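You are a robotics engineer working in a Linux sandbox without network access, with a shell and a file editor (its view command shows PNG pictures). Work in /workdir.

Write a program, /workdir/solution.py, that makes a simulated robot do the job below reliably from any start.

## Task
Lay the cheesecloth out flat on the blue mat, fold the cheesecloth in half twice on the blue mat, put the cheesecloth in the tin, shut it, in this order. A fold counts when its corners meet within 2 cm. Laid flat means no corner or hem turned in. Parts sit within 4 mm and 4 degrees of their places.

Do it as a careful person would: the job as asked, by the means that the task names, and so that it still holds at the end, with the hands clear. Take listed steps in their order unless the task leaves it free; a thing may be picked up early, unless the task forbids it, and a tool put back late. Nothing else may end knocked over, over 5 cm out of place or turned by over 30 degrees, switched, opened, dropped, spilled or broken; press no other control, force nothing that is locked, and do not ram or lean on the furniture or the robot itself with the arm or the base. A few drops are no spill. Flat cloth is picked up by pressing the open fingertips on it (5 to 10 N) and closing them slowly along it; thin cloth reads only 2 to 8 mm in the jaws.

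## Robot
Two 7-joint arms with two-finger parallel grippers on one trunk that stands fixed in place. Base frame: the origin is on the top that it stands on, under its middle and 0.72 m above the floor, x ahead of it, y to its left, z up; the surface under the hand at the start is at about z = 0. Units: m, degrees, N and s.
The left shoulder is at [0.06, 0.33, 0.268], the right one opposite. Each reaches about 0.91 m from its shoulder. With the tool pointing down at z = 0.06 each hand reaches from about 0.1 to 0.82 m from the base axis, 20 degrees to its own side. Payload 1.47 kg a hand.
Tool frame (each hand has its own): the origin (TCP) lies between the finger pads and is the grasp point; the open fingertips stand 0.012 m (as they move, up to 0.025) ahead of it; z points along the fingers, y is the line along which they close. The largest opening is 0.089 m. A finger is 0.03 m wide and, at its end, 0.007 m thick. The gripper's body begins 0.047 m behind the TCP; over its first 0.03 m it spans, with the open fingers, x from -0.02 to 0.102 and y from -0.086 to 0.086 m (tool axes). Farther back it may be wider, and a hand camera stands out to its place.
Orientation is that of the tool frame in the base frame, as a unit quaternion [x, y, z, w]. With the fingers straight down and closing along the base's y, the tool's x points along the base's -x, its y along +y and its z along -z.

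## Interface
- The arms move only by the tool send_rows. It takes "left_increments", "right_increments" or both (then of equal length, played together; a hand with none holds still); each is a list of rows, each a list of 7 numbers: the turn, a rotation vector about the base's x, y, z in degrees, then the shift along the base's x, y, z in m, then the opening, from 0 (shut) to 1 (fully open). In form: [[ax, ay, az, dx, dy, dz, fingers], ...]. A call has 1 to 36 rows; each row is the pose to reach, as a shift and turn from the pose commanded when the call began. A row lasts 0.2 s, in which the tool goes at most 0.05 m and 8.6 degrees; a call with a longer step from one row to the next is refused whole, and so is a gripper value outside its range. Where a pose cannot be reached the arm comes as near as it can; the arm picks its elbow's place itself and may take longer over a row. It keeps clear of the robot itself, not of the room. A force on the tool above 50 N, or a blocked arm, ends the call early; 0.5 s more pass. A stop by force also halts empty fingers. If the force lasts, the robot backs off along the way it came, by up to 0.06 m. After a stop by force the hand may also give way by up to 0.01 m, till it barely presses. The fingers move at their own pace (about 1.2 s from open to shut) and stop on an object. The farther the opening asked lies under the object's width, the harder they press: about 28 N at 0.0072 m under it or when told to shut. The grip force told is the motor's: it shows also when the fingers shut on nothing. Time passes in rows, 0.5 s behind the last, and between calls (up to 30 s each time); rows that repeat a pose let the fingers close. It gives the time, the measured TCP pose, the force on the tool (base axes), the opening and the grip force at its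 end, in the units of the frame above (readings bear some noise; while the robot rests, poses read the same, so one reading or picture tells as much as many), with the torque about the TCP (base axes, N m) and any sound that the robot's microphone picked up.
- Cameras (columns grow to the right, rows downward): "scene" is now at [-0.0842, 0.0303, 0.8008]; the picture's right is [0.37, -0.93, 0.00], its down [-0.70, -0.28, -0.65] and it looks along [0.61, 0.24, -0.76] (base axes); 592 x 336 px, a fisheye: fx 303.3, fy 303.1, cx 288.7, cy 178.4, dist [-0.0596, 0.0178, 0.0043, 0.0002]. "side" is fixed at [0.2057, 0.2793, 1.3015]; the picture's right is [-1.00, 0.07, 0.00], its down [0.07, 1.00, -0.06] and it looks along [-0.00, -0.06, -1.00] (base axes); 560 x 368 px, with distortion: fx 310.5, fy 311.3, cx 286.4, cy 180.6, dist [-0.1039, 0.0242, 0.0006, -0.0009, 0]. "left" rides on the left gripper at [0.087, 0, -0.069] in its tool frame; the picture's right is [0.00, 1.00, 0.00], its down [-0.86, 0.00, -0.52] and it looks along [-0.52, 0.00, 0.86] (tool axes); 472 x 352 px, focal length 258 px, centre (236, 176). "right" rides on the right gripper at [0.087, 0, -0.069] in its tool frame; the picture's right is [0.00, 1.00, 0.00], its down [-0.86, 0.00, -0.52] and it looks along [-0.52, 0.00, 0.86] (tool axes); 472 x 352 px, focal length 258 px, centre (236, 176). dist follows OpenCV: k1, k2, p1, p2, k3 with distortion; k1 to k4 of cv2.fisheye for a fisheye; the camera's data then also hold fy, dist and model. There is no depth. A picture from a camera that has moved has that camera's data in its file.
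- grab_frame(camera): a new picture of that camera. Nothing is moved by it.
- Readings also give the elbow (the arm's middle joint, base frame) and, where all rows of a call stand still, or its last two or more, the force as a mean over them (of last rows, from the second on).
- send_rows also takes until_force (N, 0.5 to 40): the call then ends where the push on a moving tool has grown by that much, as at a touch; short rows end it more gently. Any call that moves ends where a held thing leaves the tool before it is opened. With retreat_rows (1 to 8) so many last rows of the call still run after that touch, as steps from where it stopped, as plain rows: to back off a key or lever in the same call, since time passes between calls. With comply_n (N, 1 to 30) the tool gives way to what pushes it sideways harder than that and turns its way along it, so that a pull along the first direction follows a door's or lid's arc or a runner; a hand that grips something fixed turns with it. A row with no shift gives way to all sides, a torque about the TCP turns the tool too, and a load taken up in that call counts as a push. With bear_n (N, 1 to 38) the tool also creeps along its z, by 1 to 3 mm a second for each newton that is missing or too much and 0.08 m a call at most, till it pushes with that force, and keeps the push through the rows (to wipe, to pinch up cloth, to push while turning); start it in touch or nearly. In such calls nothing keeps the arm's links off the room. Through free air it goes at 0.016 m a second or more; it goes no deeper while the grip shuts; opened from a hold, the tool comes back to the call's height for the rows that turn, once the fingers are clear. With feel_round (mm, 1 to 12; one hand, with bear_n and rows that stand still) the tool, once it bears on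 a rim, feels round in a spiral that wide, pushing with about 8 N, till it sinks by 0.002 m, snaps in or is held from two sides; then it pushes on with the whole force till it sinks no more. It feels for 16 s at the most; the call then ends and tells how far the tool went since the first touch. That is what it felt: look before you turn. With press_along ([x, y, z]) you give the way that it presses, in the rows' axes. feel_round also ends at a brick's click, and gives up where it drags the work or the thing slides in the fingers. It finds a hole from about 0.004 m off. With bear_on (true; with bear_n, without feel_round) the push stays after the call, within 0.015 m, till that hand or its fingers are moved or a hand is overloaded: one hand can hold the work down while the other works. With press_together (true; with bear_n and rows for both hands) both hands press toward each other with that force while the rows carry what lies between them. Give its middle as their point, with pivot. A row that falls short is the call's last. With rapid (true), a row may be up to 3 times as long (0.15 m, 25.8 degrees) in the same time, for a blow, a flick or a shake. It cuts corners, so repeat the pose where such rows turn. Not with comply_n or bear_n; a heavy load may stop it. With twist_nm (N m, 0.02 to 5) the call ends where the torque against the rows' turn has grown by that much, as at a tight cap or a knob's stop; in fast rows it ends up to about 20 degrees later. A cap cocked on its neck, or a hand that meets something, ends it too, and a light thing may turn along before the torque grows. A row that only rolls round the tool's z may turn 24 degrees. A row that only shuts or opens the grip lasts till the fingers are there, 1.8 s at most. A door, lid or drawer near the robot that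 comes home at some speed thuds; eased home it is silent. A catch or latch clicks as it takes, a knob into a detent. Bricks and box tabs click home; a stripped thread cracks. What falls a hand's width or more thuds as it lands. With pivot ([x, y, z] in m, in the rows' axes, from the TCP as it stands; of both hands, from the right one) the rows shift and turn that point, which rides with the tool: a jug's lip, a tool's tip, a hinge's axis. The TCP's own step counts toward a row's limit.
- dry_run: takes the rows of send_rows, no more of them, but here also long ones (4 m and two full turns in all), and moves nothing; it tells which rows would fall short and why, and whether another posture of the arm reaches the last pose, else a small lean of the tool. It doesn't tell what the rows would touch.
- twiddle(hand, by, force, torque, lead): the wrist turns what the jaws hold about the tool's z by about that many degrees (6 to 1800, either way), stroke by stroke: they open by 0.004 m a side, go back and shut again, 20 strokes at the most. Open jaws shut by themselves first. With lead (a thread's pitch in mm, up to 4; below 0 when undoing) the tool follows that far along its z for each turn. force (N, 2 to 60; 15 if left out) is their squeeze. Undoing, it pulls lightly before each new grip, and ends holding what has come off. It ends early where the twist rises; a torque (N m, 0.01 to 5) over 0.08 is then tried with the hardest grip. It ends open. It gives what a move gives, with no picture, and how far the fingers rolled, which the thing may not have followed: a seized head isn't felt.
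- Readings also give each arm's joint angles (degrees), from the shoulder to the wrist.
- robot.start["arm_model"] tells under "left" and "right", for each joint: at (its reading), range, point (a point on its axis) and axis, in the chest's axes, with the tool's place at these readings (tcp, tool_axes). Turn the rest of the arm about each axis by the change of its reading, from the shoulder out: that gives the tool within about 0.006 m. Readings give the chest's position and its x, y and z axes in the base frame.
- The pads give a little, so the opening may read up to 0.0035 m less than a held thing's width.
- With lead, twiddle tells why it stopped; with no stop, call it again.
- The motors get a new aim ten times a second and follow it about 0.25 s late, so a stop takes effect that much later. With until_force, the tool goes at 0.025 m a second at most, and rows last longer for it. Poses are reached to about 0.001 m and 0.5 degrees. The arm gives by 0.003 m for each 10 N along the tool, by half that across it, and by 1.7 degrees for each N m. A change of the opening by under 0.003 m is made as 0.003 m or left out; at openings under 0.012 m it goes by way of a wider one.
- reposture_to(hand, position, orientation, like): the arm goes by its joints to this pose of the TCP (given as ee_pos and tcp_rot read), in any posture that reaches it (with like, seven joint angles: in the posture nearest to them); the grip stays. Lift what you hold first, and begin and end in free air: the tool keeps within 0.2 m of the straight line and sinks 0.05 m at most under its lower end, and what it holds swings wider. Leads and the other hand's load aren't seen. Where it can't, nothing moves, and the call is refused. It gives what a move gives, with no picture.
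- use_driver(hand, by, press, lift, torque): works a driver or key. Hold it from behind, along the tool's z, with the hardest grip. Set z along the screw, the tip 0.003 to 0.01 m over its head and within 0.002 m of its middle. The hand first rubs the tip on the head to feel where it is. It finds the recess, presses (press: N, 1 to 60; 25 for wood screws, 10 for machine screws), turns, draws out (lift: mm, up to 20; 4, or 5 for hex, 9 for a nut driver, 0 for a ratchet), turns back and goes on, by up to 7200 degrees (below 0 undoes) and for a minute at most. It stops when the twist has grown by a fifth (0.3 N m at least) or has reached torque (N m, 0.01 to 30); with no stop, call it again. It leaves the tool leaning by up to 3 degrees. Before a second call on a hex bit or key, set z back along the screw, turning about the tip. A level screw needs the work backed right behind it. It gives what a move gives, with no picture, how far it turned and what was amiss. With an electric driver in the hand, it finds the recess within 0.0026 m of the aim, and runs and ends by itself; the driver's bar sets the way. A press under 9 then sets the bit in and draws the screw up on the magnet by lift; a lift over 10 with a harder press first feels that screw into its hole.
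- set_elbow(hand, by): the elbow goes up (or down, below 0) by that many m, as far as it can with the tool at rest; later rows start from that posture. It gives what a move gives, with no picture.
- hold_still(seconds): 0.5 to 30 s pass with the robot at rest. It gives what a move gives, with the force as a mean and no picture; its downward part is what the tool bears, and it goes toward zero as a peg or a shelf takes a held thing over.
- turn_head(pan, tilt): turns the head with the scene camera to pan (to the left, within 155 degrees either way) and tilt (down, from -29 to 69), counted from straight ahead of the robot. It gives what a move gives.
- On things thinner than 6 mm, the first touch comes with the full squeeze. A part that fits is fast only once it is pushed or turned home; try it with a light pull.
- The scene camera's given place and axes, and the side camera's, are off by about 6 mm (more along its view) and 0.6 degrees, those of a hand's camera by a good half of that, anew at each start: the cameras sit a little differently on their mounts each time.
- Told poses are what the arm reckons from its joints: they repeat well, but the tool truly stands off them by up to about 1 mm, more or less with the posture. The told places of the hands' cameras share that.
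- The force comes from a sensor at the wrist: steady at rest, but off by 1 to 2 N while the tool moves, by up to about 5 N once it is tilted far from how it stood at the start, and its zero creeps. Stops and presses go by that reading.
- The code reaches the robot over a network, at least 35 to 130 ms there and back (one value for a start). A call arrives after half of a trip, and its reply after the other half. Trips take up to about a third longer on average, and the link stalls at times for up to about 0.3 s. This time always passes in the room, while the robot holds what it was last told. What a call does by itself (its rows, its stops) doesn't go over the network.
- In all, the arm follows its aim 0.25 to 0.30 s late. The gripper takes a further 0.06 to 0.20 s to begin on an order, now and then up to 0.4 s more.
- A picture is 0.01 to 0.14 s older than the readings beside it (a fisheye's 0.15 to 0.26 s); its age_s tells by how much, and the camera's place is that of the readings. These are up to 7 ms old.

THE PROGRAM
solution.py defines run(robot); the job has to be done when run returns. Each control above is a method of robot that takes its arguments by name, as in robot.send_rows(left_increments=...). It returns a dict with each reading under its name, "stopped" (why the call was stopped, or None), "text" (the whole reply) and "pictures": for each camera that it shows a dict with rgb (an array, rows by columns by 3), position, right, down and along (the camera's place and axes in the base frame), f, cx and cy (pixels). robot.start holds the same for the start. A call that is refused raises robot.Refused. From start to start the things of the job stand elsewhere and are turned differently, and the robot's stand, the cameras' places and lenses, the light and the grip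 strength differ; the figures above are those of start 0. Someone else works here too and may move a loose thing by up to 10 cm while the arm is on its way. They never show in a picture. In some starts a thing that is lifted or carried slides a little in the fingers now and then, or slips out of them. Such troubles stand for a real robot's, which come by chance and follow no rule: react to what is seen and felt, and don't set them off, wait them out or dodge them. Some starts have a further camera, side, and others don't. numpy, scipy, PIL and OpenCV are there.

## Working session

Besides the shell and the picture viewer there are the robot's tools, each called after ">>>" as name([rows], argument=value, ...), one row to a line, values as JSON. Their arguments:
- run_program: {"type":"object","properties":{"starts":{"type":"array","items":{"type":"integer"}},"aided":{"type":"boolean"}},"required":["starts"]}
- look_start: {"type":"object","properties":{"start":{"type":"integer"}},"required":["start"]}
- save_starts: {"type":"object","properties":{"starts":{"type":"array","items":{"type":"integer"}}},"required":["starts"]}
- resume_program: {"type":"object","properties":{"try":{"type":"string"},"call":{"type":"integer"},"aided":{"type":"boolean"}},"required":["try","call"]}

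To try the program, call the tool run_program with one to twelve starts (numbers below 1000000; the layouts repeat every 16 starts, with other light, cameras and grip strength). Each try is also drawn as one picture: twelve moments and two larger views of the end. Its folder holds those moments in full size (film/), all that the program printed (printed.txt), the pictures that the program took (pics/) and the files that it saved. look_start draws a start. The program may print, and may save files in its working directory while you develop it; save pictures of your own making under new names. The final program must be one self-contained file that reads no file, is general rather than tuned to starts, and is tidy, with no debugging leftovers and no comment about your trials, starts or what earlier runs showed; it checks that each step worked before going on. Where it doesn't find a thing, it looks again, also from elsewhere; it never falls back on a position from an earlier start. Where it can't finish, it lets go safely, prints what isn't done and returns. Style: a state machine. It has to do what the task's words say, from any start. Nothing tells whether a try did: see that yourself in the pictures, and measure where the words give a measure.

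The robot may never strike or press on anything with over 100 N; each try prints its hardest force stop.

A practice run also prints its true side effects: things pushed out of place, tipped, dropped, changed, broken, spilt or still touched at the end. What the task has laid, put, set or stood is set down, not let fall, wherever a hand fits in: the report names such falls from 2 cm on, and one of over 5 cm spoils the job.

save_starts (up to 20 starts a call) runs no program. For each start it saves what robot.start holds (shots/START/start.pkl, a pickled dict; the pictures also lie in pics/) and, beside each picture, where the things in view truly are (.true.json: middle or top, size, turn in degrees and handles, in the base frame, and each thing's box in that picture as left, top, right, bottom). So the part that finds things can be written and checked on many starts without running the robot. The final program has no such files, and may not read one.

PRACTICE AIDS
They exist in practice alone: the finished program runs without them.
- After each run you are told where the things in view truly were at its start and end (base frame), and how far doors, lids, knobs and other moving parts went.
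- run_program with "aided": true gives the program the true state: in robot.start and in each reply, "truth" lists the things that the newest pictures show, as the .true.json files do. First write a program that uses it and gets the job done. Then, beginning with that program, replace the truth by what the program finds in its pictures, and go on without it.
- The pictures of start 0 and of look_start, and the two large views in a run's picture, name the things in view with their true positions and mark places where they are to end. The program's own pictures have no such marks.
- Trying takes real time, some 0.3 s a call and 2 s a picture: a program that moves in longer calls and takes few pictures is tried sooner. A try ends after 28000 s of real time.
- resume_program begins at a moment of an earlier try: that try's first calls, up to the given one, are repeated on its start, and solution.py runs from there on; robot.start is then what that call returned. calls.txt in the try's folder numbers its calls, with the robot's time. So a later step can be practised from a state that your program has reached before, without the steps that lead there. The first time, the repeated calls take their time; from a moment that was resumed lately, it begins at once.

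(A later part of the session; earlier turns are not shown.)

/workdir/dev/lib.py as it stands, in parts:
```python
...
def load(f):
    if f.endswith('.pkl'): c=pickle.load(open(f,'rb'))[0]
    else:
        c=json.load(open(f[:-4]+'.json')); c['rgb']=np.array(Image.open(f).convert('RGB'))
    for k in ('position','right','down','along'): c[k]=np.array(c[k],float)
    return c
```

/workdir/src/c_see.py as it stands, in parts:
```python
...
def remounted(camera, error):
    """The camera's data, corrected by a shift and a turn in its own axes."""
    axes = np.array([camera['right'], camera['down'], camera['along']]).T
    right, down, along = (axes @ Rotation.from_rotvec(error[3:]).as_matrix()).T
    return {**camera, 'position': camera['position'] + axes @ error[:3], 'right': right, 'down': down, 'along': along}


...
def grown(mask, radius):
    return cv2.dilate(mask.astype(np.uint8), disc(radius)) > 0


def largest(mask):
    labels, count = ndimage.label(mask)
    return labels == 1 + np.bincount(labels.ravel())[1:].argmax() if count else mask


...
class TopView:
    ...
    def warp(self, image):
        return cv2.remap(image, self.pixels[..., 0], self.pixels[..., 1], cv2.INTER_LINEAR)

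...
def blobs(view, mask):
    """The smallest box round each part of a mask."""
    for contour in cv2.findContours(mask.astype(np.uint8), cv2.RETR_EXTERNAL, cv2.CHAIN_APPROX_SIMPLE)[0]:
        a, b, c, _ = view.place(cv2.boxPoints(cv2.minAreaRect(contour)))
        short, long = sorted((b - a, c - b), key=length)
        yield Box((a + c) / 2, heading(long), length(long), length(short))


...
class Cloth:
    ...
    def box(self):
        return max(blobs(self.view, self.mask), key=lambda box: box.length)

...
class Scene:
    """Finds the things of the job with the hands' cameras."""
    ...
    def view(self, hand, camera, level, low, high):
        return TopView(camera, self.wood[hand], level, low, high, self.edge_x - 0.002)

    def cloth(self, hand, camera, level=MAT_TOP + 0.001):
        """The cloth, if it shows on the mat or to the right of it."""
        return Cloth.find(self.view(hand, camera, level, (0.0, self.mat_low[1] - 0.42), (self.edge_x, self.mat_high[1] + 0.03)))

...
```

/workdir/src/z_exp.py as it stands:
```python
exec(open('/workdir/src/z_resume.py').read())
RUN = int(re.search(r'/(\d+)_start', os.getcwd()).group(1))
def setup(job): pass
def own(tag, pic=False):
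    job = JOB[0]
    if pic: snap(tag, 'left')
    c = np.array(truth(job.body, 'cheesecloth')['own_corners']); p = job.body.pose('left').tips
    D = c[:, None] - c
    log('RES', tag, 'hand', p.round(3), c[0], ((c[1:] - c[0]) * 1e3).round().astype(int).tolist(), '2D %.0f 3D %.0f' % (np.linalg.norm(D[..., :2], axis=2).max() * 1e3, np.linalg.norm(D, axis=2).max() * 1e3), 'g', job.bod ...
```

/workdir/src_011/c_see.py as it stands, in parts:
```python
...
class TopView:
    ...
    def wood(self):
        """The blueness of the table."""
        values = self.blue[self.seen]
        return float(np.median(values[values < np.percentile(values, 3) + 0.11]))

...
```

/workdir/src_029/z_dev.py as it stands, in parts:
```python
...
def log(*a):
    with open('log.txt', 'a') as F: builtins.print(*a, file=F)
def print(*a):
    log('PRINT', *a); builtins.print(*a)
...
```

View /tmp/m1.png

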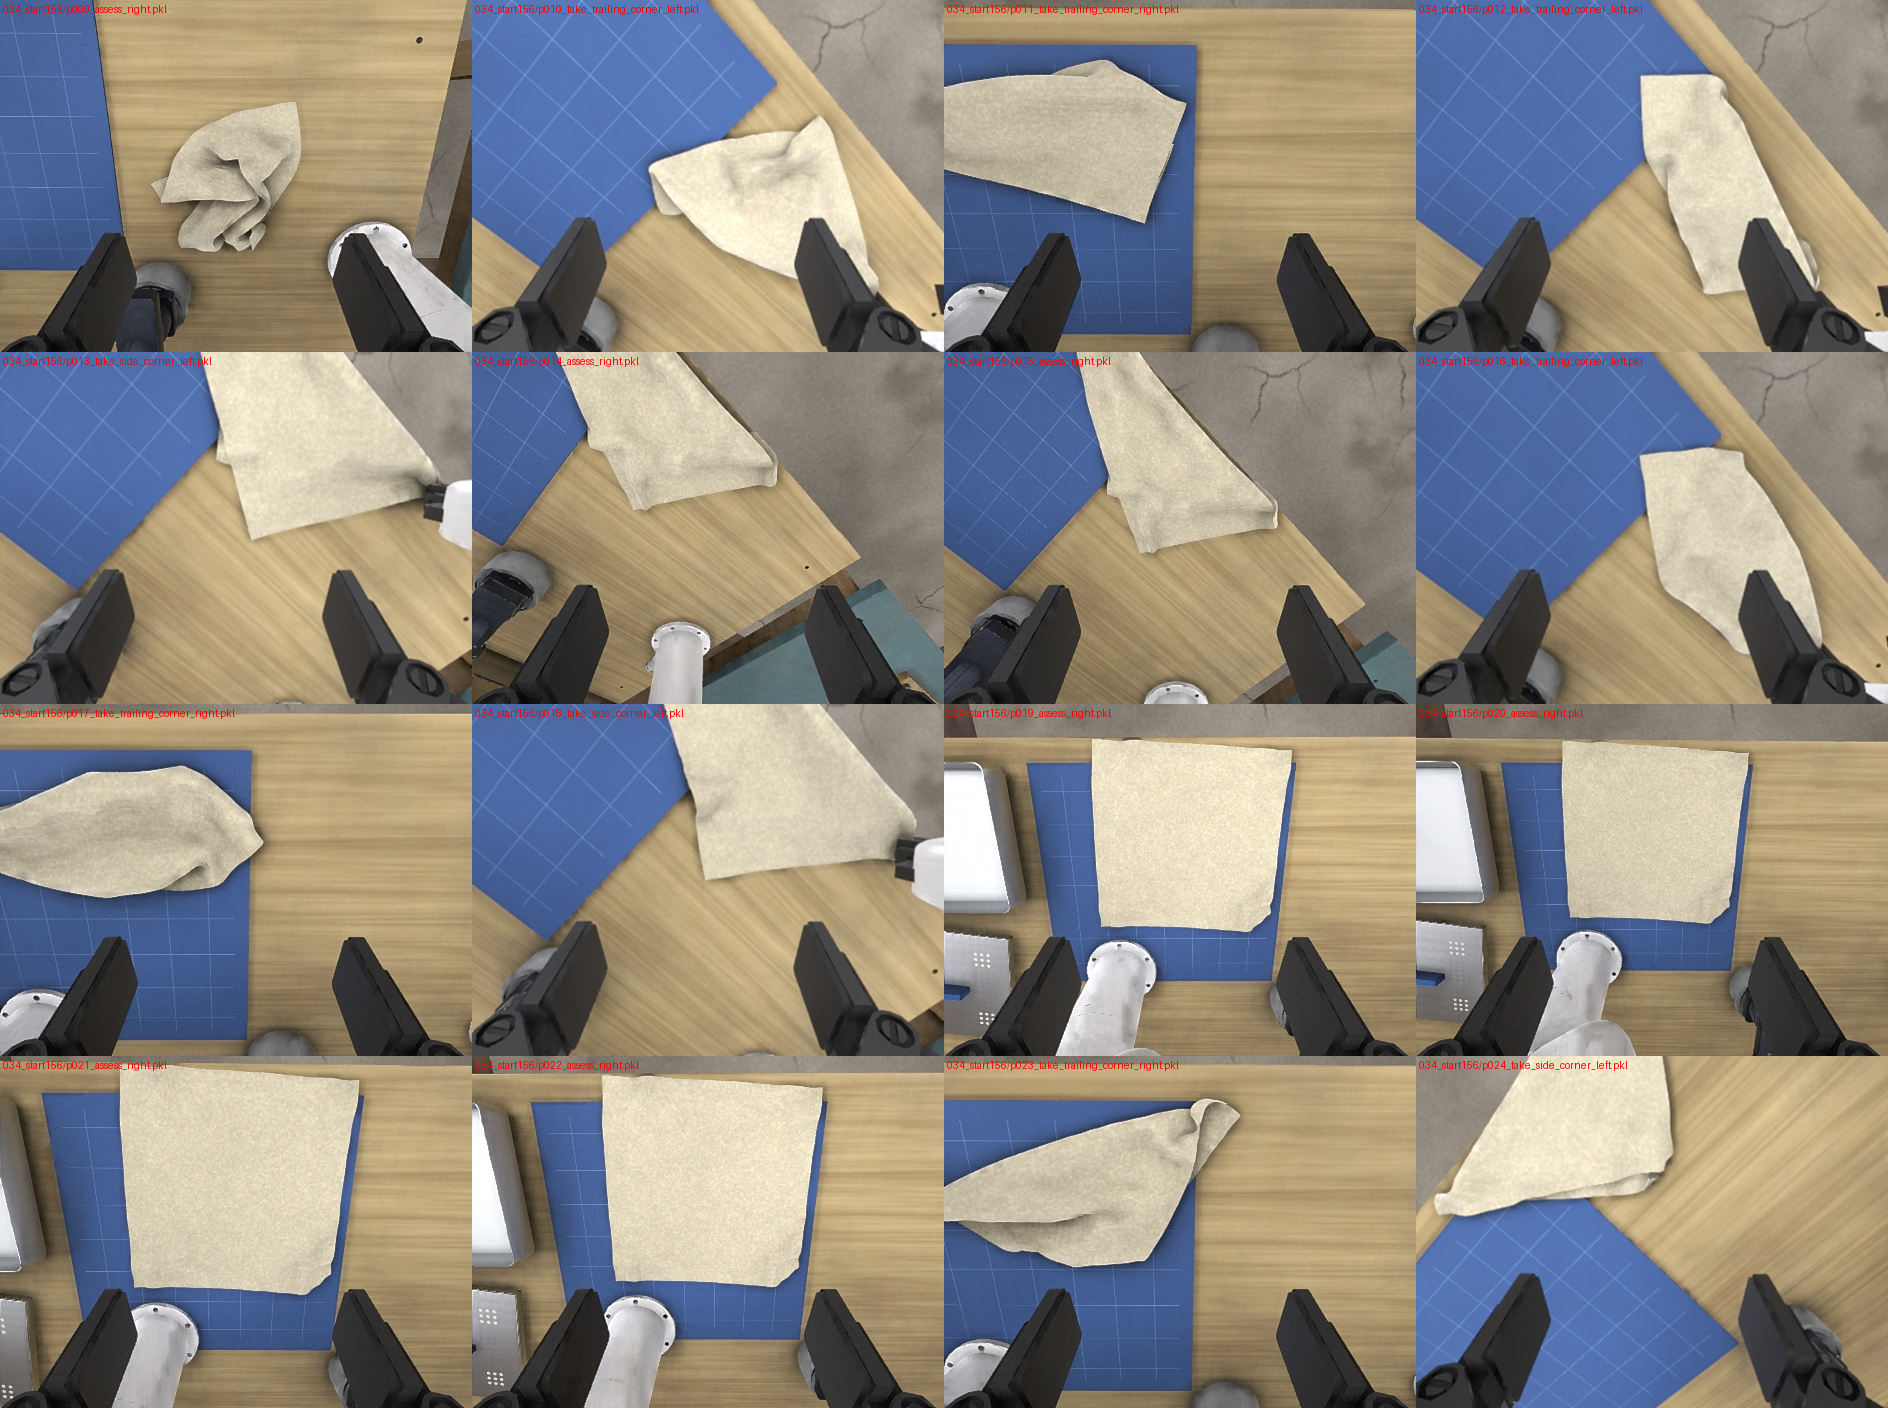

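```bash
cd /workdir; cat src/x10.py | cut -c1-240; ls runs | tail -45 | tr '\n' ' '; for d in runs/03[1-3]_*; do echo == $d; grep -h RES $d/log.txt | cut -c1-170 | head -40; done
```

```text
exec(open('/workdir/src/z_exp.py').read())
def _run(robot):
    job = self = resumed(robot, '030'); job.stage = FOLDED_TWICE; STATE[0] = 'x'
    job.cloth = job.scene.cloth('left', job.scene.camera('left'))
    body, fingers, scene, cloth, box = self.body, self.fingers, self.scene, self.cloth, self.cloth.box()
    tin = Box(np.array(truth(body, 'tin', 'centre')['centre'][:2]), 0, TIN_SIDE, TIN_SIDE)
    own('start')
    yaw = wrap(box.yaw, 90); V = RUN % 3
    def put(here, out, diagonal, drop, end):
        def raised(back, z): return {'left': body.eased('left', [*(here.tips[:2] - out * back), z], here.yaw)}
        def over_tin(offset, z): return {'left': body.eased('left', [*(tin.middle + diagonal * offset), z], here.yaw + wrap(heading(diagonal) - heading(out)), spare=0.4)}
        fingers.carry(raised(0.005, 0.025), raised(0.04, 0.06), speed=0.1); own('peek', True)
        fingers.carry(raised(0.1, drop + 0.08), speed=0.1)
        first = end - drop - 0.003
        fingers.carry(over_tin(first, drop + 0.08), speed=0.12, wait=3); own('hang', True)
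        fingers.carry(over_tin(first, drop + 0.025), over_tin(first + 0.04, drop - 0.025), over_tin(end - 0.047, 0.075), over_tin(end - 0.012, 0.04), over_tin(end, 0.014), speed=0.08, wait=1)
        own('land', True)
        fingers.unscoop(['left'], diagonal, 0.35); own('freed')
        body.withdraw(['left']); own('end')
        scene.look('left', tin.middle, 0.28, [-180]); own('look', True)
    if V == 1:
        out = unit(yaw - 135); log('RES fold corner')
        down = fingers.scoop({'left': Spot(cloth.rim(box.corner_toward(out), out), -out, -225, 0)}, 2); own('scooped')
        put(down['left'], out, unit(-135), 0.175, 0.066)
    elif V == 2:
        log('RES long press, far edge')
        out, left = unit(yaw), unit(yaw + 90)
        tip = cloth.by_corner(cloth.rim(box.middle, left), left, out, 0.015) - 0.008 * left
        pose = Pose.tips_at([*tip, 0.014], -180)
        body.hover({'left': pose}, 0.0); body.move({'left': pose})
        body.call('send_rows', left_increments=[[0] * 7] * 8, bear_n=10, bear_on=True); own('pressed')
        body.call('hold_still', seconds=30); own('pressed30')
        body.move({'left': pose.moved(0.04 * UP)}); own('up')
        body.call('hold_still', seconds=30); own('rest30')
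        spot = cloth.by_corner(cloth.rim(box.middle, out), out, left, 0.035)
        down = fingers.scoop({'left': Spot(spot, -out, -270, 0)}, 3); own('scooped', True)
        put(down['left'], out, unit(20), 0.15, 0.05)
    else:
        log('RES stepwise')
        out = unit(yaw + 45); edge = cloth.rim(box.corner_toward(out), out); w = 0.046
        pose = Pose.tips_at([*(edge - out * (TAKE - w / 2)), 0.010], -225 + yaw, -out * 4)
        body.hover({'left': pose}, w / JAW); body.move({'left': pose}, speed=0.1)
        for w2 in (0.038, 0.03, 0.022, 0.014, 0.0):
            fingers.rub({'left': -out * (w - w2) / 2}, w / JAW, w2 / JAW, 14); w = w2; own('w%d' % (w * 1e3), True)
            c = np.array(truth(body, 'cheesecloth')['own_corners']); face = body.pose('left').tips[:2] @ out + body.gap('left') / 2
            log('RES     beyond face', ((c[:, :2] @ out - face) * 1e3).round(), 'z', c[:, 2])
        put(body.pose('left'), out, unit(45), 0.175, 0.06)
018_start111 018_start112 018_start113 019_start113 020_start113 020_start114 020_start116 020_start118 020_start125 020_start126 021_start114 021_start116 021_start118 021_start119 021_start125 021_start126 022_start116 023_start116 024_start116 025_start116 026_start116 027_start116 028_start116 029_start116 030_start142 030_start143 030_start144 030_start146 030_start148 030_start150 031_start148 032_start148 033_start148 034_start150 034_start151 034_start152 034_start153 034_start154 034_start155 034_start156 034_start157 034_start158 034_start159 034_start162 034_start163 == runs/031_start148
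RES start hand [0.415 0.303 0.186] [0.463 0.373 0.004] [[4, -7, 10], [11, -6, 15], [6, -13, 16]] 2D 14 3D 21 g 0.0884 0.0889 0.3 [-0.02, -0.02, -0.02]
RES fold corner
RES scooped hand [0.35  0.265 0.005] [0.462 0.373 0.004] [[5, -7, 11], [11, -6, 15], [8, -12, 15]] 2D 14 3D 21 g 0.0033 0.0889 8.8 [0.09, -0.1, 0.0]
RES peek hand [0.377 0.292 0.056] [0.464 0.373 0.004] [[4, -7, 10], [10, -6, 14], [8, -12, 15]] 2D 14 3D 21 g 0.0033 0.0889 0.3 [0.05, -0.06, -0.01]
RES hang hand [0.482 0.669 0.255] [0.475 0.683 0.088] [[12, 18, 9], [30, 17, 8], [47, 17, 15]] 2D 50 3D 52 g 0.0033 0.0889 0.0 [0.04, -0.07, -0.02]
RES land hand [0.355 0.544 0.015] [0.443 0.662 0.005] [[-1, 10, 10], [27, -3, 10], [34, -18, 8]] 2D 45 3D 45 g 0.0033 0.0889 0.6 [0.02, -0.07, -0.01]
RES freed hand [0.344 0.532 0.014] [0.443 0.661 0.005] [[-1, 11, 10], [27, -3, 11], [34, -18, 8]] 2D 45 3D 45 g 0.0317 0.0889 0.4 [-0.01, -0.01, -0.01]
RES end hand [0.344 0.533 0.105] [0.443 0.662 0.005] [[-1, 10, 10], [27, -4, 11], [34, -18, 8]] 2D 45 3D 45 g 0.0312 0.0889 0.5 [-0.03, -0.06, -0.02]
RES look hand [0.377 0.59  0.167] [0.443 0.662 0.005] [[-1, 10, 10], [27, -4, 11], [34, -18, 8]] 2D 45 3D 45 g 0.0889 0.0889 0.8 [0.03, 0.02, 0.0]
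== runs/032_start148
RES start hand [0.415 0.303 0.186] [0.463 0.373 0.004] [[4, -7, 10], [11, -6, 15], [6, -13, 16]] 2D 14 3D 21 g 0.0884 0.0889 0.3 [-0.02, -0.02, -0.02]
RES long press, far edge
RES pressed hand [0.46  0.366 0.006] [0.465 0.373 0.003] [[8, -3, 1], [11, -3, 2], [6, -10, 3]] 2D 12 3D 12 g 0.0 0.0889 8.9 [-0.04, 0.06, -0.03]
RES pressed30 hand [0.46  0.365 0.006] [0.465 0.373 0.003] [[8, -3, 1], [11, -3, 2], [6, -10, 3]] 2D 12 3D 12 g 0.0 0.0889 8.8 [-0.01, 0.04, -0.02]
RES up hand [0.457 0.366 0.05 ] [0.463 0.373 0.004] [[7, -5, 8], [12, -5, 12], [7, -11, 12]] 2D 13 3D 18 g 0.0 0.0889 0.1 [0.04, -0.02, -0.02]
RES rest30 hand [0.457 0.366 0.049] [0.463 0.373 0.004] [[7, -5, 8], [12, -5, 12], [7, -11, 12]] 2D 13 3D 18 g 0.0 0.0889 0.0 [0.05, -0.03, -0.02]
RES scooped hand [0.438 0.341 0.005] [0.451 0.365 0.004] [[3, -3, 9], [-1, 3, 14], [-5, -2, 16]] 2D 8 3D 17 g 0.0117 0.0889 11.9 [0.07, 0.03, -0.03]
RES peek hand [0.392 0.344 0.052] [0.45  0.375 0.004] [[-48, -2, 43], [-52, -1, 49], [-52, -10, 66]] 2D 53 3D 85 g 0.0103 0.0889 -0.1 [0.04, -0.03, -0.02]
RES hang hand [0.305 0.555 0.23 ] [0.418 0.556 0.037] [[-111, 28, 192], [-111, 29, 197], [-115, 10, 215]] 2D 115 3D 244 g 0.0073 0.0889 -0.1 [0.04, -0.02, -0.04]
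RES land hand [0.45  0.607 0.015] [0.48  0.61  0.005] [[-24, 24, 10], [-27, 26, 15], [-32, 8, 32]] 2D 37 3D 46 g 0.0073 0.0889 2.8 [0.06, 0.01, -0.04]
RES freed hand [0.464 0.612 0.013] [0.48  0.612 0.005] [[-8, 28, 1], [-8, 30, 6], [-7, 16, 19]] 2D 31 3D 32 g 0.0308 0.0889 0.3 [0.05, -0.05, -0.01]
RES end hand [0.464 0.612 0.103] [0.48  0.612 0.005] [[-8, 28, 1], [-8, 29, 4], [-7, 16, 17]] 2D 30 3D 30 g 0.0304 0.0889 0.2 [0.04, 0.0, -0.01]
RES look hand [0.377 0.59  0.166] [0.48  0.612 0.005] [[-8, 28, 1], [-8, 29, 4], [-7, 16, 17]] 2D 30 3D 30 g 0.0889 0.0889 1.0 [0.09, 0.02, 0.02]
== runs/033_start148
RES start hand [0.415 0.303 0.186] [0.463 0.373 0.004] [[4, -7, 10], [11, -6, 15], [6, -13, 16]] 2D 14 3D 21 g 0.0884 0.0889 0.3 [-0.02, -0.02, -0.02]
RES stepwise
RES w38 hand [0.456 0.355 0.004] [0.464 0.373 0.004] [[5, -6, 11], [8, -8, 16], [5, -12, 17]] 2D 13 3D 21 g 0.0376 0.0889 13.9 [-0.11, 0.27, -0.04]
RES     beyond face [-1. -1. -0. -5.] z [0.004 0.015 0.02  0.021]
RES w30 hand [0.453 0.353 0.005] [0.458 0.368 0.005] [[5, -6, 11], [8, -8, 19], [10, -10, 19]] 2D 14 3D 24 g 0.0297 0.0889 13.5 [-0.11, 0.2, -0.03]
RES     beyond face [-1. -1. -0. -0.] z [0.005 0.016 0.024 0.024]
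RES w22 hand [0.451 0.351 0.006] [0.453 0.363 0.006] [[5, -5, 14], [4, -10, 20], [8, -14, 25]] 2D 16 3D 30 g 0.0211 0.0889 13.2 [-0.07, 0.18, -0.04]
RES     beyond face [-1. -0. -4. -4.] z [0.006 0.02  0.026 0.031]
RES w14 hand [0.448 0.348 0.006] [0.449 0.359 0.004] [[3, -7, 19], [-1, -14, 27], [0, -18, 30]] 2D 18 3D 35 g 0.0132 0.0889 13.5 [-0.03, 0.12, -0.01]
RES     beyond face [  1.  -1.  -9. -10.] z [0.004 0.023 0.031 0.034]
RES w0 hand [0.444 0.344 0.006] [0.448 0.357 0.004] [[-3, -12, 20], [-2, -13, 28], [-2, -16, 32]] 2D 16 3D 36 g 0.0044 0.0889 11.8 [0.03, 0.06, -0.03]
RES     beyond face [10. -0. -0. -2.] z [0.004 0.024 0.032 0.036]
RES peek hand [0.41  0.316 0.054] [0.46  0.369 0.004] [[-49, -53, 67], [-48, -54, 76], [-48, -57, 79]] 2D 75 3D 109 g 0.004 0.0889 0.3 [0.03, -0.11, -0.01]
RES hang hand [0.319 0.507 0.254] [0.43  0.544 0.041] [[-109, -36, 231], [-108, -37, 239], [-107, -40, 243]] 2D 115 3D 269 g 0.004 0.0889 0.1 [0.02, -0.07, -0.02]
RES land hand [0.445 0.633 0.015] [0.474 0.627 0.005] [[-28, 5, 28], [-28, 4, 36], [-27, 1, 40]] 2D 28 3D 48 g 0.004 0.0889 0.1 [0.05, -0.04, -0.02]
RES freed hand [0.455 0.643 0.014] [0.473 0.627 0.005] [[-7, 24, 8], [-2, 21, 21], [0, 18, 21]] 2D 25 3D 30 g 0.0317 0.0889 0.3 [0.02, -0.02, -0.01]
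RES end hand [0.456 0.643 0.105] [0.473 0.627 0.005] [[-7, 24, 7], [1, 26, 12], [0, 18, 19]] 2D 26 3D 29 g 0.0317 0.0889 0.5 [0.01, -0.05, -0.02]
RES look hand [0.376 0.59  0.166] [0.473 0.627 0.005] [[-7, 24, 7], [1, 26, 12], [0, 18, 19]] 2D 26 3D 29 g 0.0889 0.0889 0.6 [0.05, 0.02, 0.01]
```

```bash
cd /workdir; for d in runs/02[7-9]_*; do echo == $d; grep -h RES $d/log.txt | cut -c1-150; done; python3 - <<'E'
import json,glob
t=json.load(open(sorted(glob.glob('/workdir/shots/0/pics/*scene.true.json'))[0]))
for x in t['things']:
    if x['name']=='cheesecloth': print(x)
E
```

```text
== runs/027_start116
RES 0.04 3.5
RES peek hand [0.447 0.174 0.052] [0.463 0.378 0.004] [[7, -4, 1], [0, -206, 51], [-7, -207, 45]] 0.0055 0.0043 -0.6 [0.01, -0.04, -0.01]
RES over hand [0.45  0.292 0.069] [0.463 0.378 0.004] [[7, -4, 1], [2, -87, 68], [-5, -89, 63]] 0.0055 0.0043 0.1 [0.05, -0.04, 0.0]
RES land hand [0.45  0.338 0.016] [0.463 0.378 0.004] [[6, -3, 2], [3, -42, 15], [-4, -43, 9]] 0.0055 0.0043 4.0 [0.01, -0.04, 0.0]
RES open hand [0.448 0.356 0.013] [0.463 0.379 0.004] [[6, -3, 1], [1, -6, 18], [-4, -18, 20]] 0.0406 0.0398 -0.2 [0.0, -0.07, -0.01]
RES sweep-20 hand [0.45  0.382 0.013] [0.463 0.379 0.004] [[6, -3, 1], [1, -5, 17], [-4, -9, 16]] 0.0406 0.0398 -0.1 [-0.01, -0.08, -0.01]
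RES sweep-5 hand [0.449 0.397 0.014] [0.463 0.379 0.004] [[7, -3, 1], [1, 4, 8], [-5, -3, 7]] 0.0406 0.0398 -0.1 [-0.02, -0.03, 0.0]
RES sweep12 hand [0.449 0.414 0.013] [0.463 0.379 0.004] [[7, -3, 1], [1, 1, 13], [-4, -8, 16]] 0.0406 0.0398 -0.2 [-0.01, -0.03, 0.0]
RES up hand [0.45  0.402 0.061] [0.463 0.379 0.004] [[7, -3, 1], [1, 0, 14], [-4, -8, 16]] 0.0406 0.0398 -0.4 [0.02, -0.08, 0.0]
RES end hand [0.425 0.312 0.185] [0.463 0.379 0.004] [[7, -3, 1], [1, 0, 14], [-4, -8, 16]] 0.0889 0.0889 0.1 [-0.04, -0.04, 0.0]
== runs/028_start116
RES 0.05 3
RES peek hand [0.448 0.183 0.053] [0.463 0.375 0.004] [[6, -4, 1], [0, -192, 57], [-9, -192, 49]] 0.0031 0.0043 -0.2 [0.0, -0.04, 0.0]
RES over hand [0.449 0.282 0.07 ] [0.463 0.375 0.004] [[6, -4, 1], [2, -92, 74], [-8, -94, 66]] 0.0031 0.0043 -0.1 [0.03, -0.02, 0.0]
RES land hand [0.449 0.328 0.014] [0.464 0.37  0.004] [[6, -4, 1], [1, -43, 18], [-8, -43, 10]] 0.0031 0.0043 1.3 [-0.03, 0.01, 0.0]
RES open hand [0.449 0.348 0.016] [0.464 0.371 0.004] [[6, -4, 0], [2, -8, 18], [-7, -23, 20]] 0.0398 0.0402 -0.1 [0.04, -0.06, -0.01]
RES sweep-20 hand [0.449 0.382 0.013] [0.464 0.371 0.004] [[6, -4, 1], [3, 3, 15], [-6, -5, 7]] 0.0398 0.0402 -0.1 [0.0, -0.05, -0.01]
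RES sweep-5 hand [0.449 0.397 0.014] [0.464 0.371 0.004] [[6, -4, 0], [3, 8, 8], [-3, -10, 15]] 0.0398 0.0402 -0.3 [-0.02, -0.02, -0.01]
RES sweep12 hand [0.45  0.413 0.014] [0.464 0.371 0.004] [[6, -4, 1], [3, 4, 14], [-2, -10, 16]] 0.0398 0.0402 -0.1 [0.0, -0.05, -0.01]
RES up hand [0.449 0.401 0.06 ] [0.464 0.371 0.004] [[6, -4, 1], [3, 3, 15], [-2, -11, 16]] 0.0398 0.0402 -0.2 [-0.03, -0.05, -0.01]
RES end hand [0.424 0.313 0.185] [0.464 0.371 0.004] [[6, -4, 1], [3, 3, 15], [-2, -11, 16]] 0.0889 0.0889 -0.1 [-0.03, -0.06, -0.01]
== runs/029_start116
RES 0.06 2.6
RES peek hand [0.448 0.192 0.052] [0.463 0.378 0.004] [[7, -3, 1], [0, -189, 64], [-6, -189, 52]] 0.009 0.0039 -0.1 [0.03, -0.04, 0.0]
RES over hand [0.449 0.272 0.07 ] [0.463 0.378 0.004] [[7, -3, 1], [0, -105, 83], [-5, -108, 70]] 0.0086 0.0039 -0.1 [0.01, -0.03, 0.01]
RES land hand [0.449 0.317 0.015] [0.464 0.379 0.004] [[6, -4, 1], [-1, -65, 27], [-6, -65, 14]] 0.0082 0.0039 0.3 [-0.06, -0.04, 0.01]
RES open hand [0.45  0.338 0.015] [0.463 0.379 0.004] [[7, -3, 1], [3, -48, 22], [-6, -57, 21]] 0.0406 0.0402 0.1 [0.0, -0.05, -0.01]
RES sweep-20 hand [0.449 0.382 0.014] [0.452 0.412 0.004] [[7, -2, 0], [7, -18, 4], [1, -47, 31]] 0.0406 0.0402 -0.2 [0.02, -0.05, -0.01]
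RES sweep-5 hand [0.449 0.396 0.013] [0.447 0.427 0.004] [[8, -1, 0], [10, -17, 4], [7, -46, 31]] 0.0406 0.0402 -0.2 [-0.01, -0.1, 0.0]
RES sweep12 hand [0.449 0.414 0.014] [0.445 0.444 0.004] [[7, -1, 0], [10, -16, 4], [9, -45, 32]] 0.0406 0.0402 -0.1 [-0.06, -0.07, 0.0]
RES up hand [0.449 0.401 0.06 ] [0.445 0.444 0.004] [[7, -1, 0], [11, -17, 3], [3, -25, 31]] 0.0406 0.0402 -0.1 [-0.01, -0.08, 0.0]
RES end hand [0.424 0.312 0.185] [0.445 0.444 0.004] [[7, -1, 0], [11, -17, 3], [3, -25, 31]] 0.0889 0.0885 -0.3 [-0.01, -0.05, -0.02]
{'name': 'cheesecloth', 'centre': [0.357, -0.159, 0.017], 'corners': [[0.277, -0.201, 0.006], [0.436, -0.227, 0.013], [0.497, -0.163, 0.002], [0.316, -0.063, 0.001]], 'top_z': 0.051, 'own_corners': [[0.275, -0.187, 0.003], [0.284, -0.099, 0.001], [0.316, -0.063, 0.001], [0.497, -0.163, 0.002]], 'lies_open': 0.32, 'box': [366, 232, 430, 301]}
```

```bash
cd /workdir; cat dev/lib.py | head -40; cat > dev/load.py <<'E'
import sys,types,pickle,glob,re,numpy as np
np.set_printoptions(precision=4, suppress=True, linewidth=200)
mod=types.ModuleType('sol'); sys.modules['sol']=mod; G=mod.__dict__
exec(''.join(open(f'/workdir/src/{n}.py').read() for n in ('a_geo','b_body','c_see','d_job')),G)
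from sol import *
def load(f):
    cam,now,ex=pickle.load(open(f,'rb')); h=f[:-4].split('_')[-1]
    s=Scene(None); s.mount[h],s.wood[h],s.edge_x,(s.mat_low,s.mat_high)=ex['mount'],ex['wood'],ex['edge_x'],ex['mat']
    return s,h,remounted(cam,ex['mount']),now
def tr(now,name,key=None):
    for t in now.get('truth') or []:
        if t['name']==name and (key is None or key in t): return t
def spread(now):
    c=np.array(tr(now,'cheesecloth')['own_corners']); D=c[:,None]-c
    return np.sort(np.linalg.norm(D[...,:2],axis=2)[np.triu_indices(4,1)])
E
cat > dev/t15.py <<'E'
from load import *
from PIL import Image
ims=[]
for f in sorted(glob.glob('/workdir/runs/03[04]_*/p*_assess_*.pkl')):
    s,h,cam,now=load(f); c=s.cloth(h,cam)
    if c is None: continue
    b=c.box()
    if c.area<0.88*b.length*b.width: continue
    light=c.view.warp(np.log(cv2.GaussianBlur(cam['rgb'].astype(np.float32).mean(2),(0,0),0.8)+4))
    dip=cv2.medianBlur(((light-3)*80).clip(0,255).astype(np.uint8),21)/80+3-light
    inner=ndimage.distance_transform_edt(c.mask&c.view.seen)>24
    out=[]
    for t in (0.05,0.08,0.12):
        m=largest(grown((dip>t)&inner,1)); bs=list(blobs(c.view,m)); out.append(round(bs[0].length*1e3) if bs else 0)
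    d=spread(now); print(f[14:],f'{b.length:.3f} {b.width:.3f} fill {c.area/b.length/b.width:.3f}',out,(d[[0,1,5]]*1e3).round(),tr(now,'cheesecloth')['lies_open'])
E
cd dev; python3 t15.py
```

```text
import sys,types,pickle,glob,json,numpy as np,cv2
from PIL import Image
mod=types.ModuleType('sol'); sys.modules['sol']=mod
exec(''.join(open(f'/workdir/src/{f}.py').read() for f in ('a_geo','b_body','c_see','d_job')),mod.__dict__)
globals().update({k:v for k,v in mod.__dict__.items() if not k.startswith('__')})
np.set_printoptions(precision=4,suppress=True,linewidth=200)
def things(n): 
    T={}
    for f in glob.glob(f'/workdir/shots/{n%16}/pics/*.true.json'):
        for t in json.load(open(f))['things']: T.setdefault(t['name'],{}).update(t)
    return T
def load(f):
    if f.endswith('.pkl'): c=pickle.load(open(f,'rb'))[0]
    else:
        c=json.load(open(f[:-4]+'.json')); c['rgb']=np.array(Image.open(f).convert('RGB'))
    for k in ('position','right','down','along'): c[k]=np.array(c[k],float)
    return c
030_start142/p012_assess_right.pkl 0.299 0.297 fill 0.981 [4, 0, 0] [291. 292. 416.] 0.99
030_start142/p013_assess_left.pkl 0.304 0.153 fill 0.968 [0, 0, 0] [  5.   7. 297.] 0.51
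030_start142/p017_assess_left.pkl 0.158 0.152 fill 0.959 [9, 0, 0] [ 2.  4. 23.] 0.26
030_start142/p023_assess_left.pkl 0.160 0.152 fill 0.939 [11, 6, 0] [ 5.  6. 18.] 0.26
030_start143/p013_assess_right.pkl 0.300 0.297 fill 0.974 [0, 0, 0] [290. 293. 415.] 1.0
030_start143/p014_assess_left.pkl 0.306 0.159 fill 0.969 [0, 0, 0] [  5.  10. 298.] 0.5
030_start143/p018_assess_left.pkl 0.167 0.161 fill 0.913 [11, 9, 10] [ 7. 10. 28.] 0.26
030_start143/p019_assess_right.pkl 0.160 0.160 fill 0.921 [10, 12, 10] [ 7. 10. 28.] 0.26
030_start144/p012_assess_right.pkl 0.301 0.298 fill 0.978 [0, 0, 0] [293. 293. 418.] 1.0
030_start144/p013_assess_left.pkl 0.303 0.159 fill 0.967 [0, 0, 0] [  5.   9. 298.] 0.51
030_start144/p017_assess_left.pkl 0.158 0.153 fill 0.978 [15, 8, 1] [ 5.  8. 17.] 0.26
030_start146/p014_assess_right.pkl 0.303 0.299 fill 0.974 [0, 0, 0] [291. 296. 418.] 0.99
030_start146/p015_assess_left.pkl 0.306 0.160 fill 0.962 [0, 0, 0] [  7.  12. 300.] 0.5
030_start146/p019_assess_left.pkl 0.161 0.157 fill 0.966 [27, 26, 25] [ 6. 12. 28.] 0.27
030_start146/p025_assess_left.pkl 0.158 0.157 fill 0.968 [6, 0, 0] [ 2.  5. 14.] 0.25
030_start148/p012_assess_right.pkl 0.300 0.299 fill 0.978 [0, 0, 0] [284. 289. 416.] 1.0
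030_start148/p013_assess_left.pkl 0.304 0.160 fill 0.965 [0, 0, 0] [  6.  10. 299.] 0.51
030_start148/p017_assess_left.pkl 0.158 0.154 fill 0.973 [0, 0, 0] [ 6.  7. 14.] 0.26
030_start148/p023_assess_left.pkl 0.161 0.153 fill 0.945 [4, 0, 0] [ 4.  6. 11.] 0.26
034_start150/p013_assess_right.pkl 0.299 0.295 fill 0.979 [0, 0, 0] [291. 293. 417.] 1.0
034_start150/p014_assess_left.pkl 0.306 0.159 fill 0.971 [0, 0, 0] [  6.   8. 298.] 0.51
034_start150/p020_assess_left.pkl 0.162 0.155 fill 0.958 [0, 0, 0] [4. 4. 8.] 0.26
034_start150/p024_assess_left.pkl 0.158 0.156 fill 0.963 [0, 0, 0] [ 2.  4. 11.] 0.25
034_start151/p013_assess_right.pkl 0.302 0.297 fill 0.975 [0, 0, 0] [293. 293. 417.] 1.0
034_start151/p014_assess_left.pkl 0.302 0.155 fill 0.973 [0, 0, 0] [  1.   2. 298.] 0.53
034_start151/p018_assess_left.pkl 0.162 0.155 fill 0.952 [1, 0, 0] [ 1.  8. 16.] 0.27
034_start152/p012_assess_right.pkl 0.300 0.298 fill 0.975 [0, 0, 0] [292. 293. 419.] 0.99
034_start152/p018_assess_right.pkl 0.301 0.297 fill 0.965 [0, 0, 0] [281. 292. 411.] 0.98
034_start152/p019_assess_left.pkl 0.305 0.159 fill 0.966 [3, 0, 0] [  7.   8. 298.] 0.5
034_start152/p025_assess_left.pkl 0.160 0.156 fill 0.948 [4, 0, 0] [3. 6. 8.] 0.26
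034_start153/p012_assess_right.pkl 0.300 0.299 fill 0.969 [0, 0, 0] [292. 293. 417.] 1.0
034_start153/p013_assess_left.pkl 0.306 0.159 fill 0.965 [0, 0, 0] [  5.   8. 298.] 0.53
034_start153/p017_assess_left.pkl 0.163 0.155 fill 0.961 [13, 2, 0] [ 3.  5. 21.] 0.27
034_start153/p021_assess_left.pkl 0.159 0.157 fill 0.958 [0, 0, 0] [ 5.  6. 30.] 0.26
034_start154/p012_assess_right.pkl 0.302 0.300 fill 0.972 [0, 0, 0] [286. 292. 416.] 0.98
034_start154/p013_assess_left.pkl 0.308 0.159 fill 0.965 [0, 0, 0] [  8.   8. 298.] 0.52
034_start154/p019_assess_left.pkl 0.159 0.156 fill 0.961 [0, 0, 0] [ 2.  4. 12.] 0.27
034_start155/p015_assess_right.pkl 0.302 0.296 fill 0.969 [3, 0, 0] [288. 289. 414.] 0.99
034_start155/p016_assess_left.pkl 0.302 0.157 fill 0.972 [0, 0, 0] [  4.   5. 298.] 0.51
034_start155/p020_assess_left.pkl 0.167 0.155 fill 0.937 [8, 0, 0] [ 2.  7. 19.] 0.27
034_start156/p019_assess_right.pkl 0.300 0.299 fill 0.964 [4, 0, 0] [262. 265. 410.] 0.98
034_start156/p020_assess_right.pkl 0.300 0.299 fill 0.964 [4, 0, 0] [262. 265. 410.] 0.98
034_start156/p021_assess_right.pkl 0.300 0.300 fill 0.960 [1, 0, 0] [262. 265. 410.] 0.98
034_start156/p022_assess_right.pkl 0.300 0.299 fill 0.965 [0, 0, 0] [262. 265. 410.] 0.98
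034_start157/p012_assess_right.pkl 0.302 0.296 fill 0.974 [0, 0, 0] [288. 292. 416.] 1.0
034_start157/p013_assess_left.pkl 0.304 0.153 fill 0.975 [0, 0, 0] [  4.   7. 298.] 0.51
034_start157/p017_assess_left.pkl 0.161 0.157 fill 0.944 [0, 0, 0] [ 3.  4. 15.] 0.27
034_start157/p021_assess_left.pkl 0.159 0.152 fill 0.953 [0, 0, 0] [ 2.  4. 13.] 0.26
034_start158/p012_assess_right.pkl 0.301 0.298 fill 0.977 [0, 0, 0] [293. 294. 416.] 1.0
034_start158/p013_assess_left.pkl 0.303 0.155 fill 0.970 [0, 0, 0] [  4.   5. 298.] 0.51
034_start158/p019_assess_left.pkl 0.160 0.154 fill 0.951 [123, 121, 96] [  1.   4. 127.] 0.27
034_start158/p023_assess_left.pkl 0.156 0.155 fill 0.945 [125, 100, 91] [  3.  14. 118.] 0.26
034_start159/p014_assess_right.pkl 0.299 0.297 fill 0.955 [20, 6, 0] [272. 284. 412.] 0.96
034_start159/p015_assess_left.pkl 0.306 0.157 fill 0.969 [0, 0, 0] [  2.   9. 296.] 0.51
034_start159/p019_assess_left.pkl 0.159 0.152 fill 0.968 [76, 71, 64] [  4.   4. 178.] 0.26
034_start159/p023_assess_left.pkl 0.157 0.153 fill 0.954 [81, 71, 58] [  3.   9. 169.] 0.26
034_start162/p014_assess_right.pkl 0.301 0.296 fill 0.979 [0, 0, 0] [290. 291. 415.] 1.0
034_start162/p015_assess_left.pkl 0.303 0.156 fill 0.972 [0, 0, 0] [  1.   6. 298.] 0.52
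034_start162/p021_assess_left.pkl 0.158 0.157 fill 0.963 [7, 0, 0] [ 4.  4. 10.] 0.26
034_start162/p025_assess_left.pkl 0.159 0.157 fill 0.951 [11, 0, 0] [4. 4. 9.] 0.26
034_start163/p012_assess_right.pkl 0.302 0.296 fill 0.975 [0, 0, 0] [290. 292. 417.] 0.99
034_start163/p013_assess_left.pkl 0.307 0.157 fill 0.972 [2, 0, 0] [  9.   9. 299.] 0.5
034_start163/p017_assess_left.pkl 0.161 0.157 fill 0.946 [0, 0, 0] [ 3.  4. 10.] 0.26
034_start163/p021_assess_left.pkl 0.162 0.154 fill 0.946 [4, 0, 0] [ 2.  4. 20.] 0.26
```

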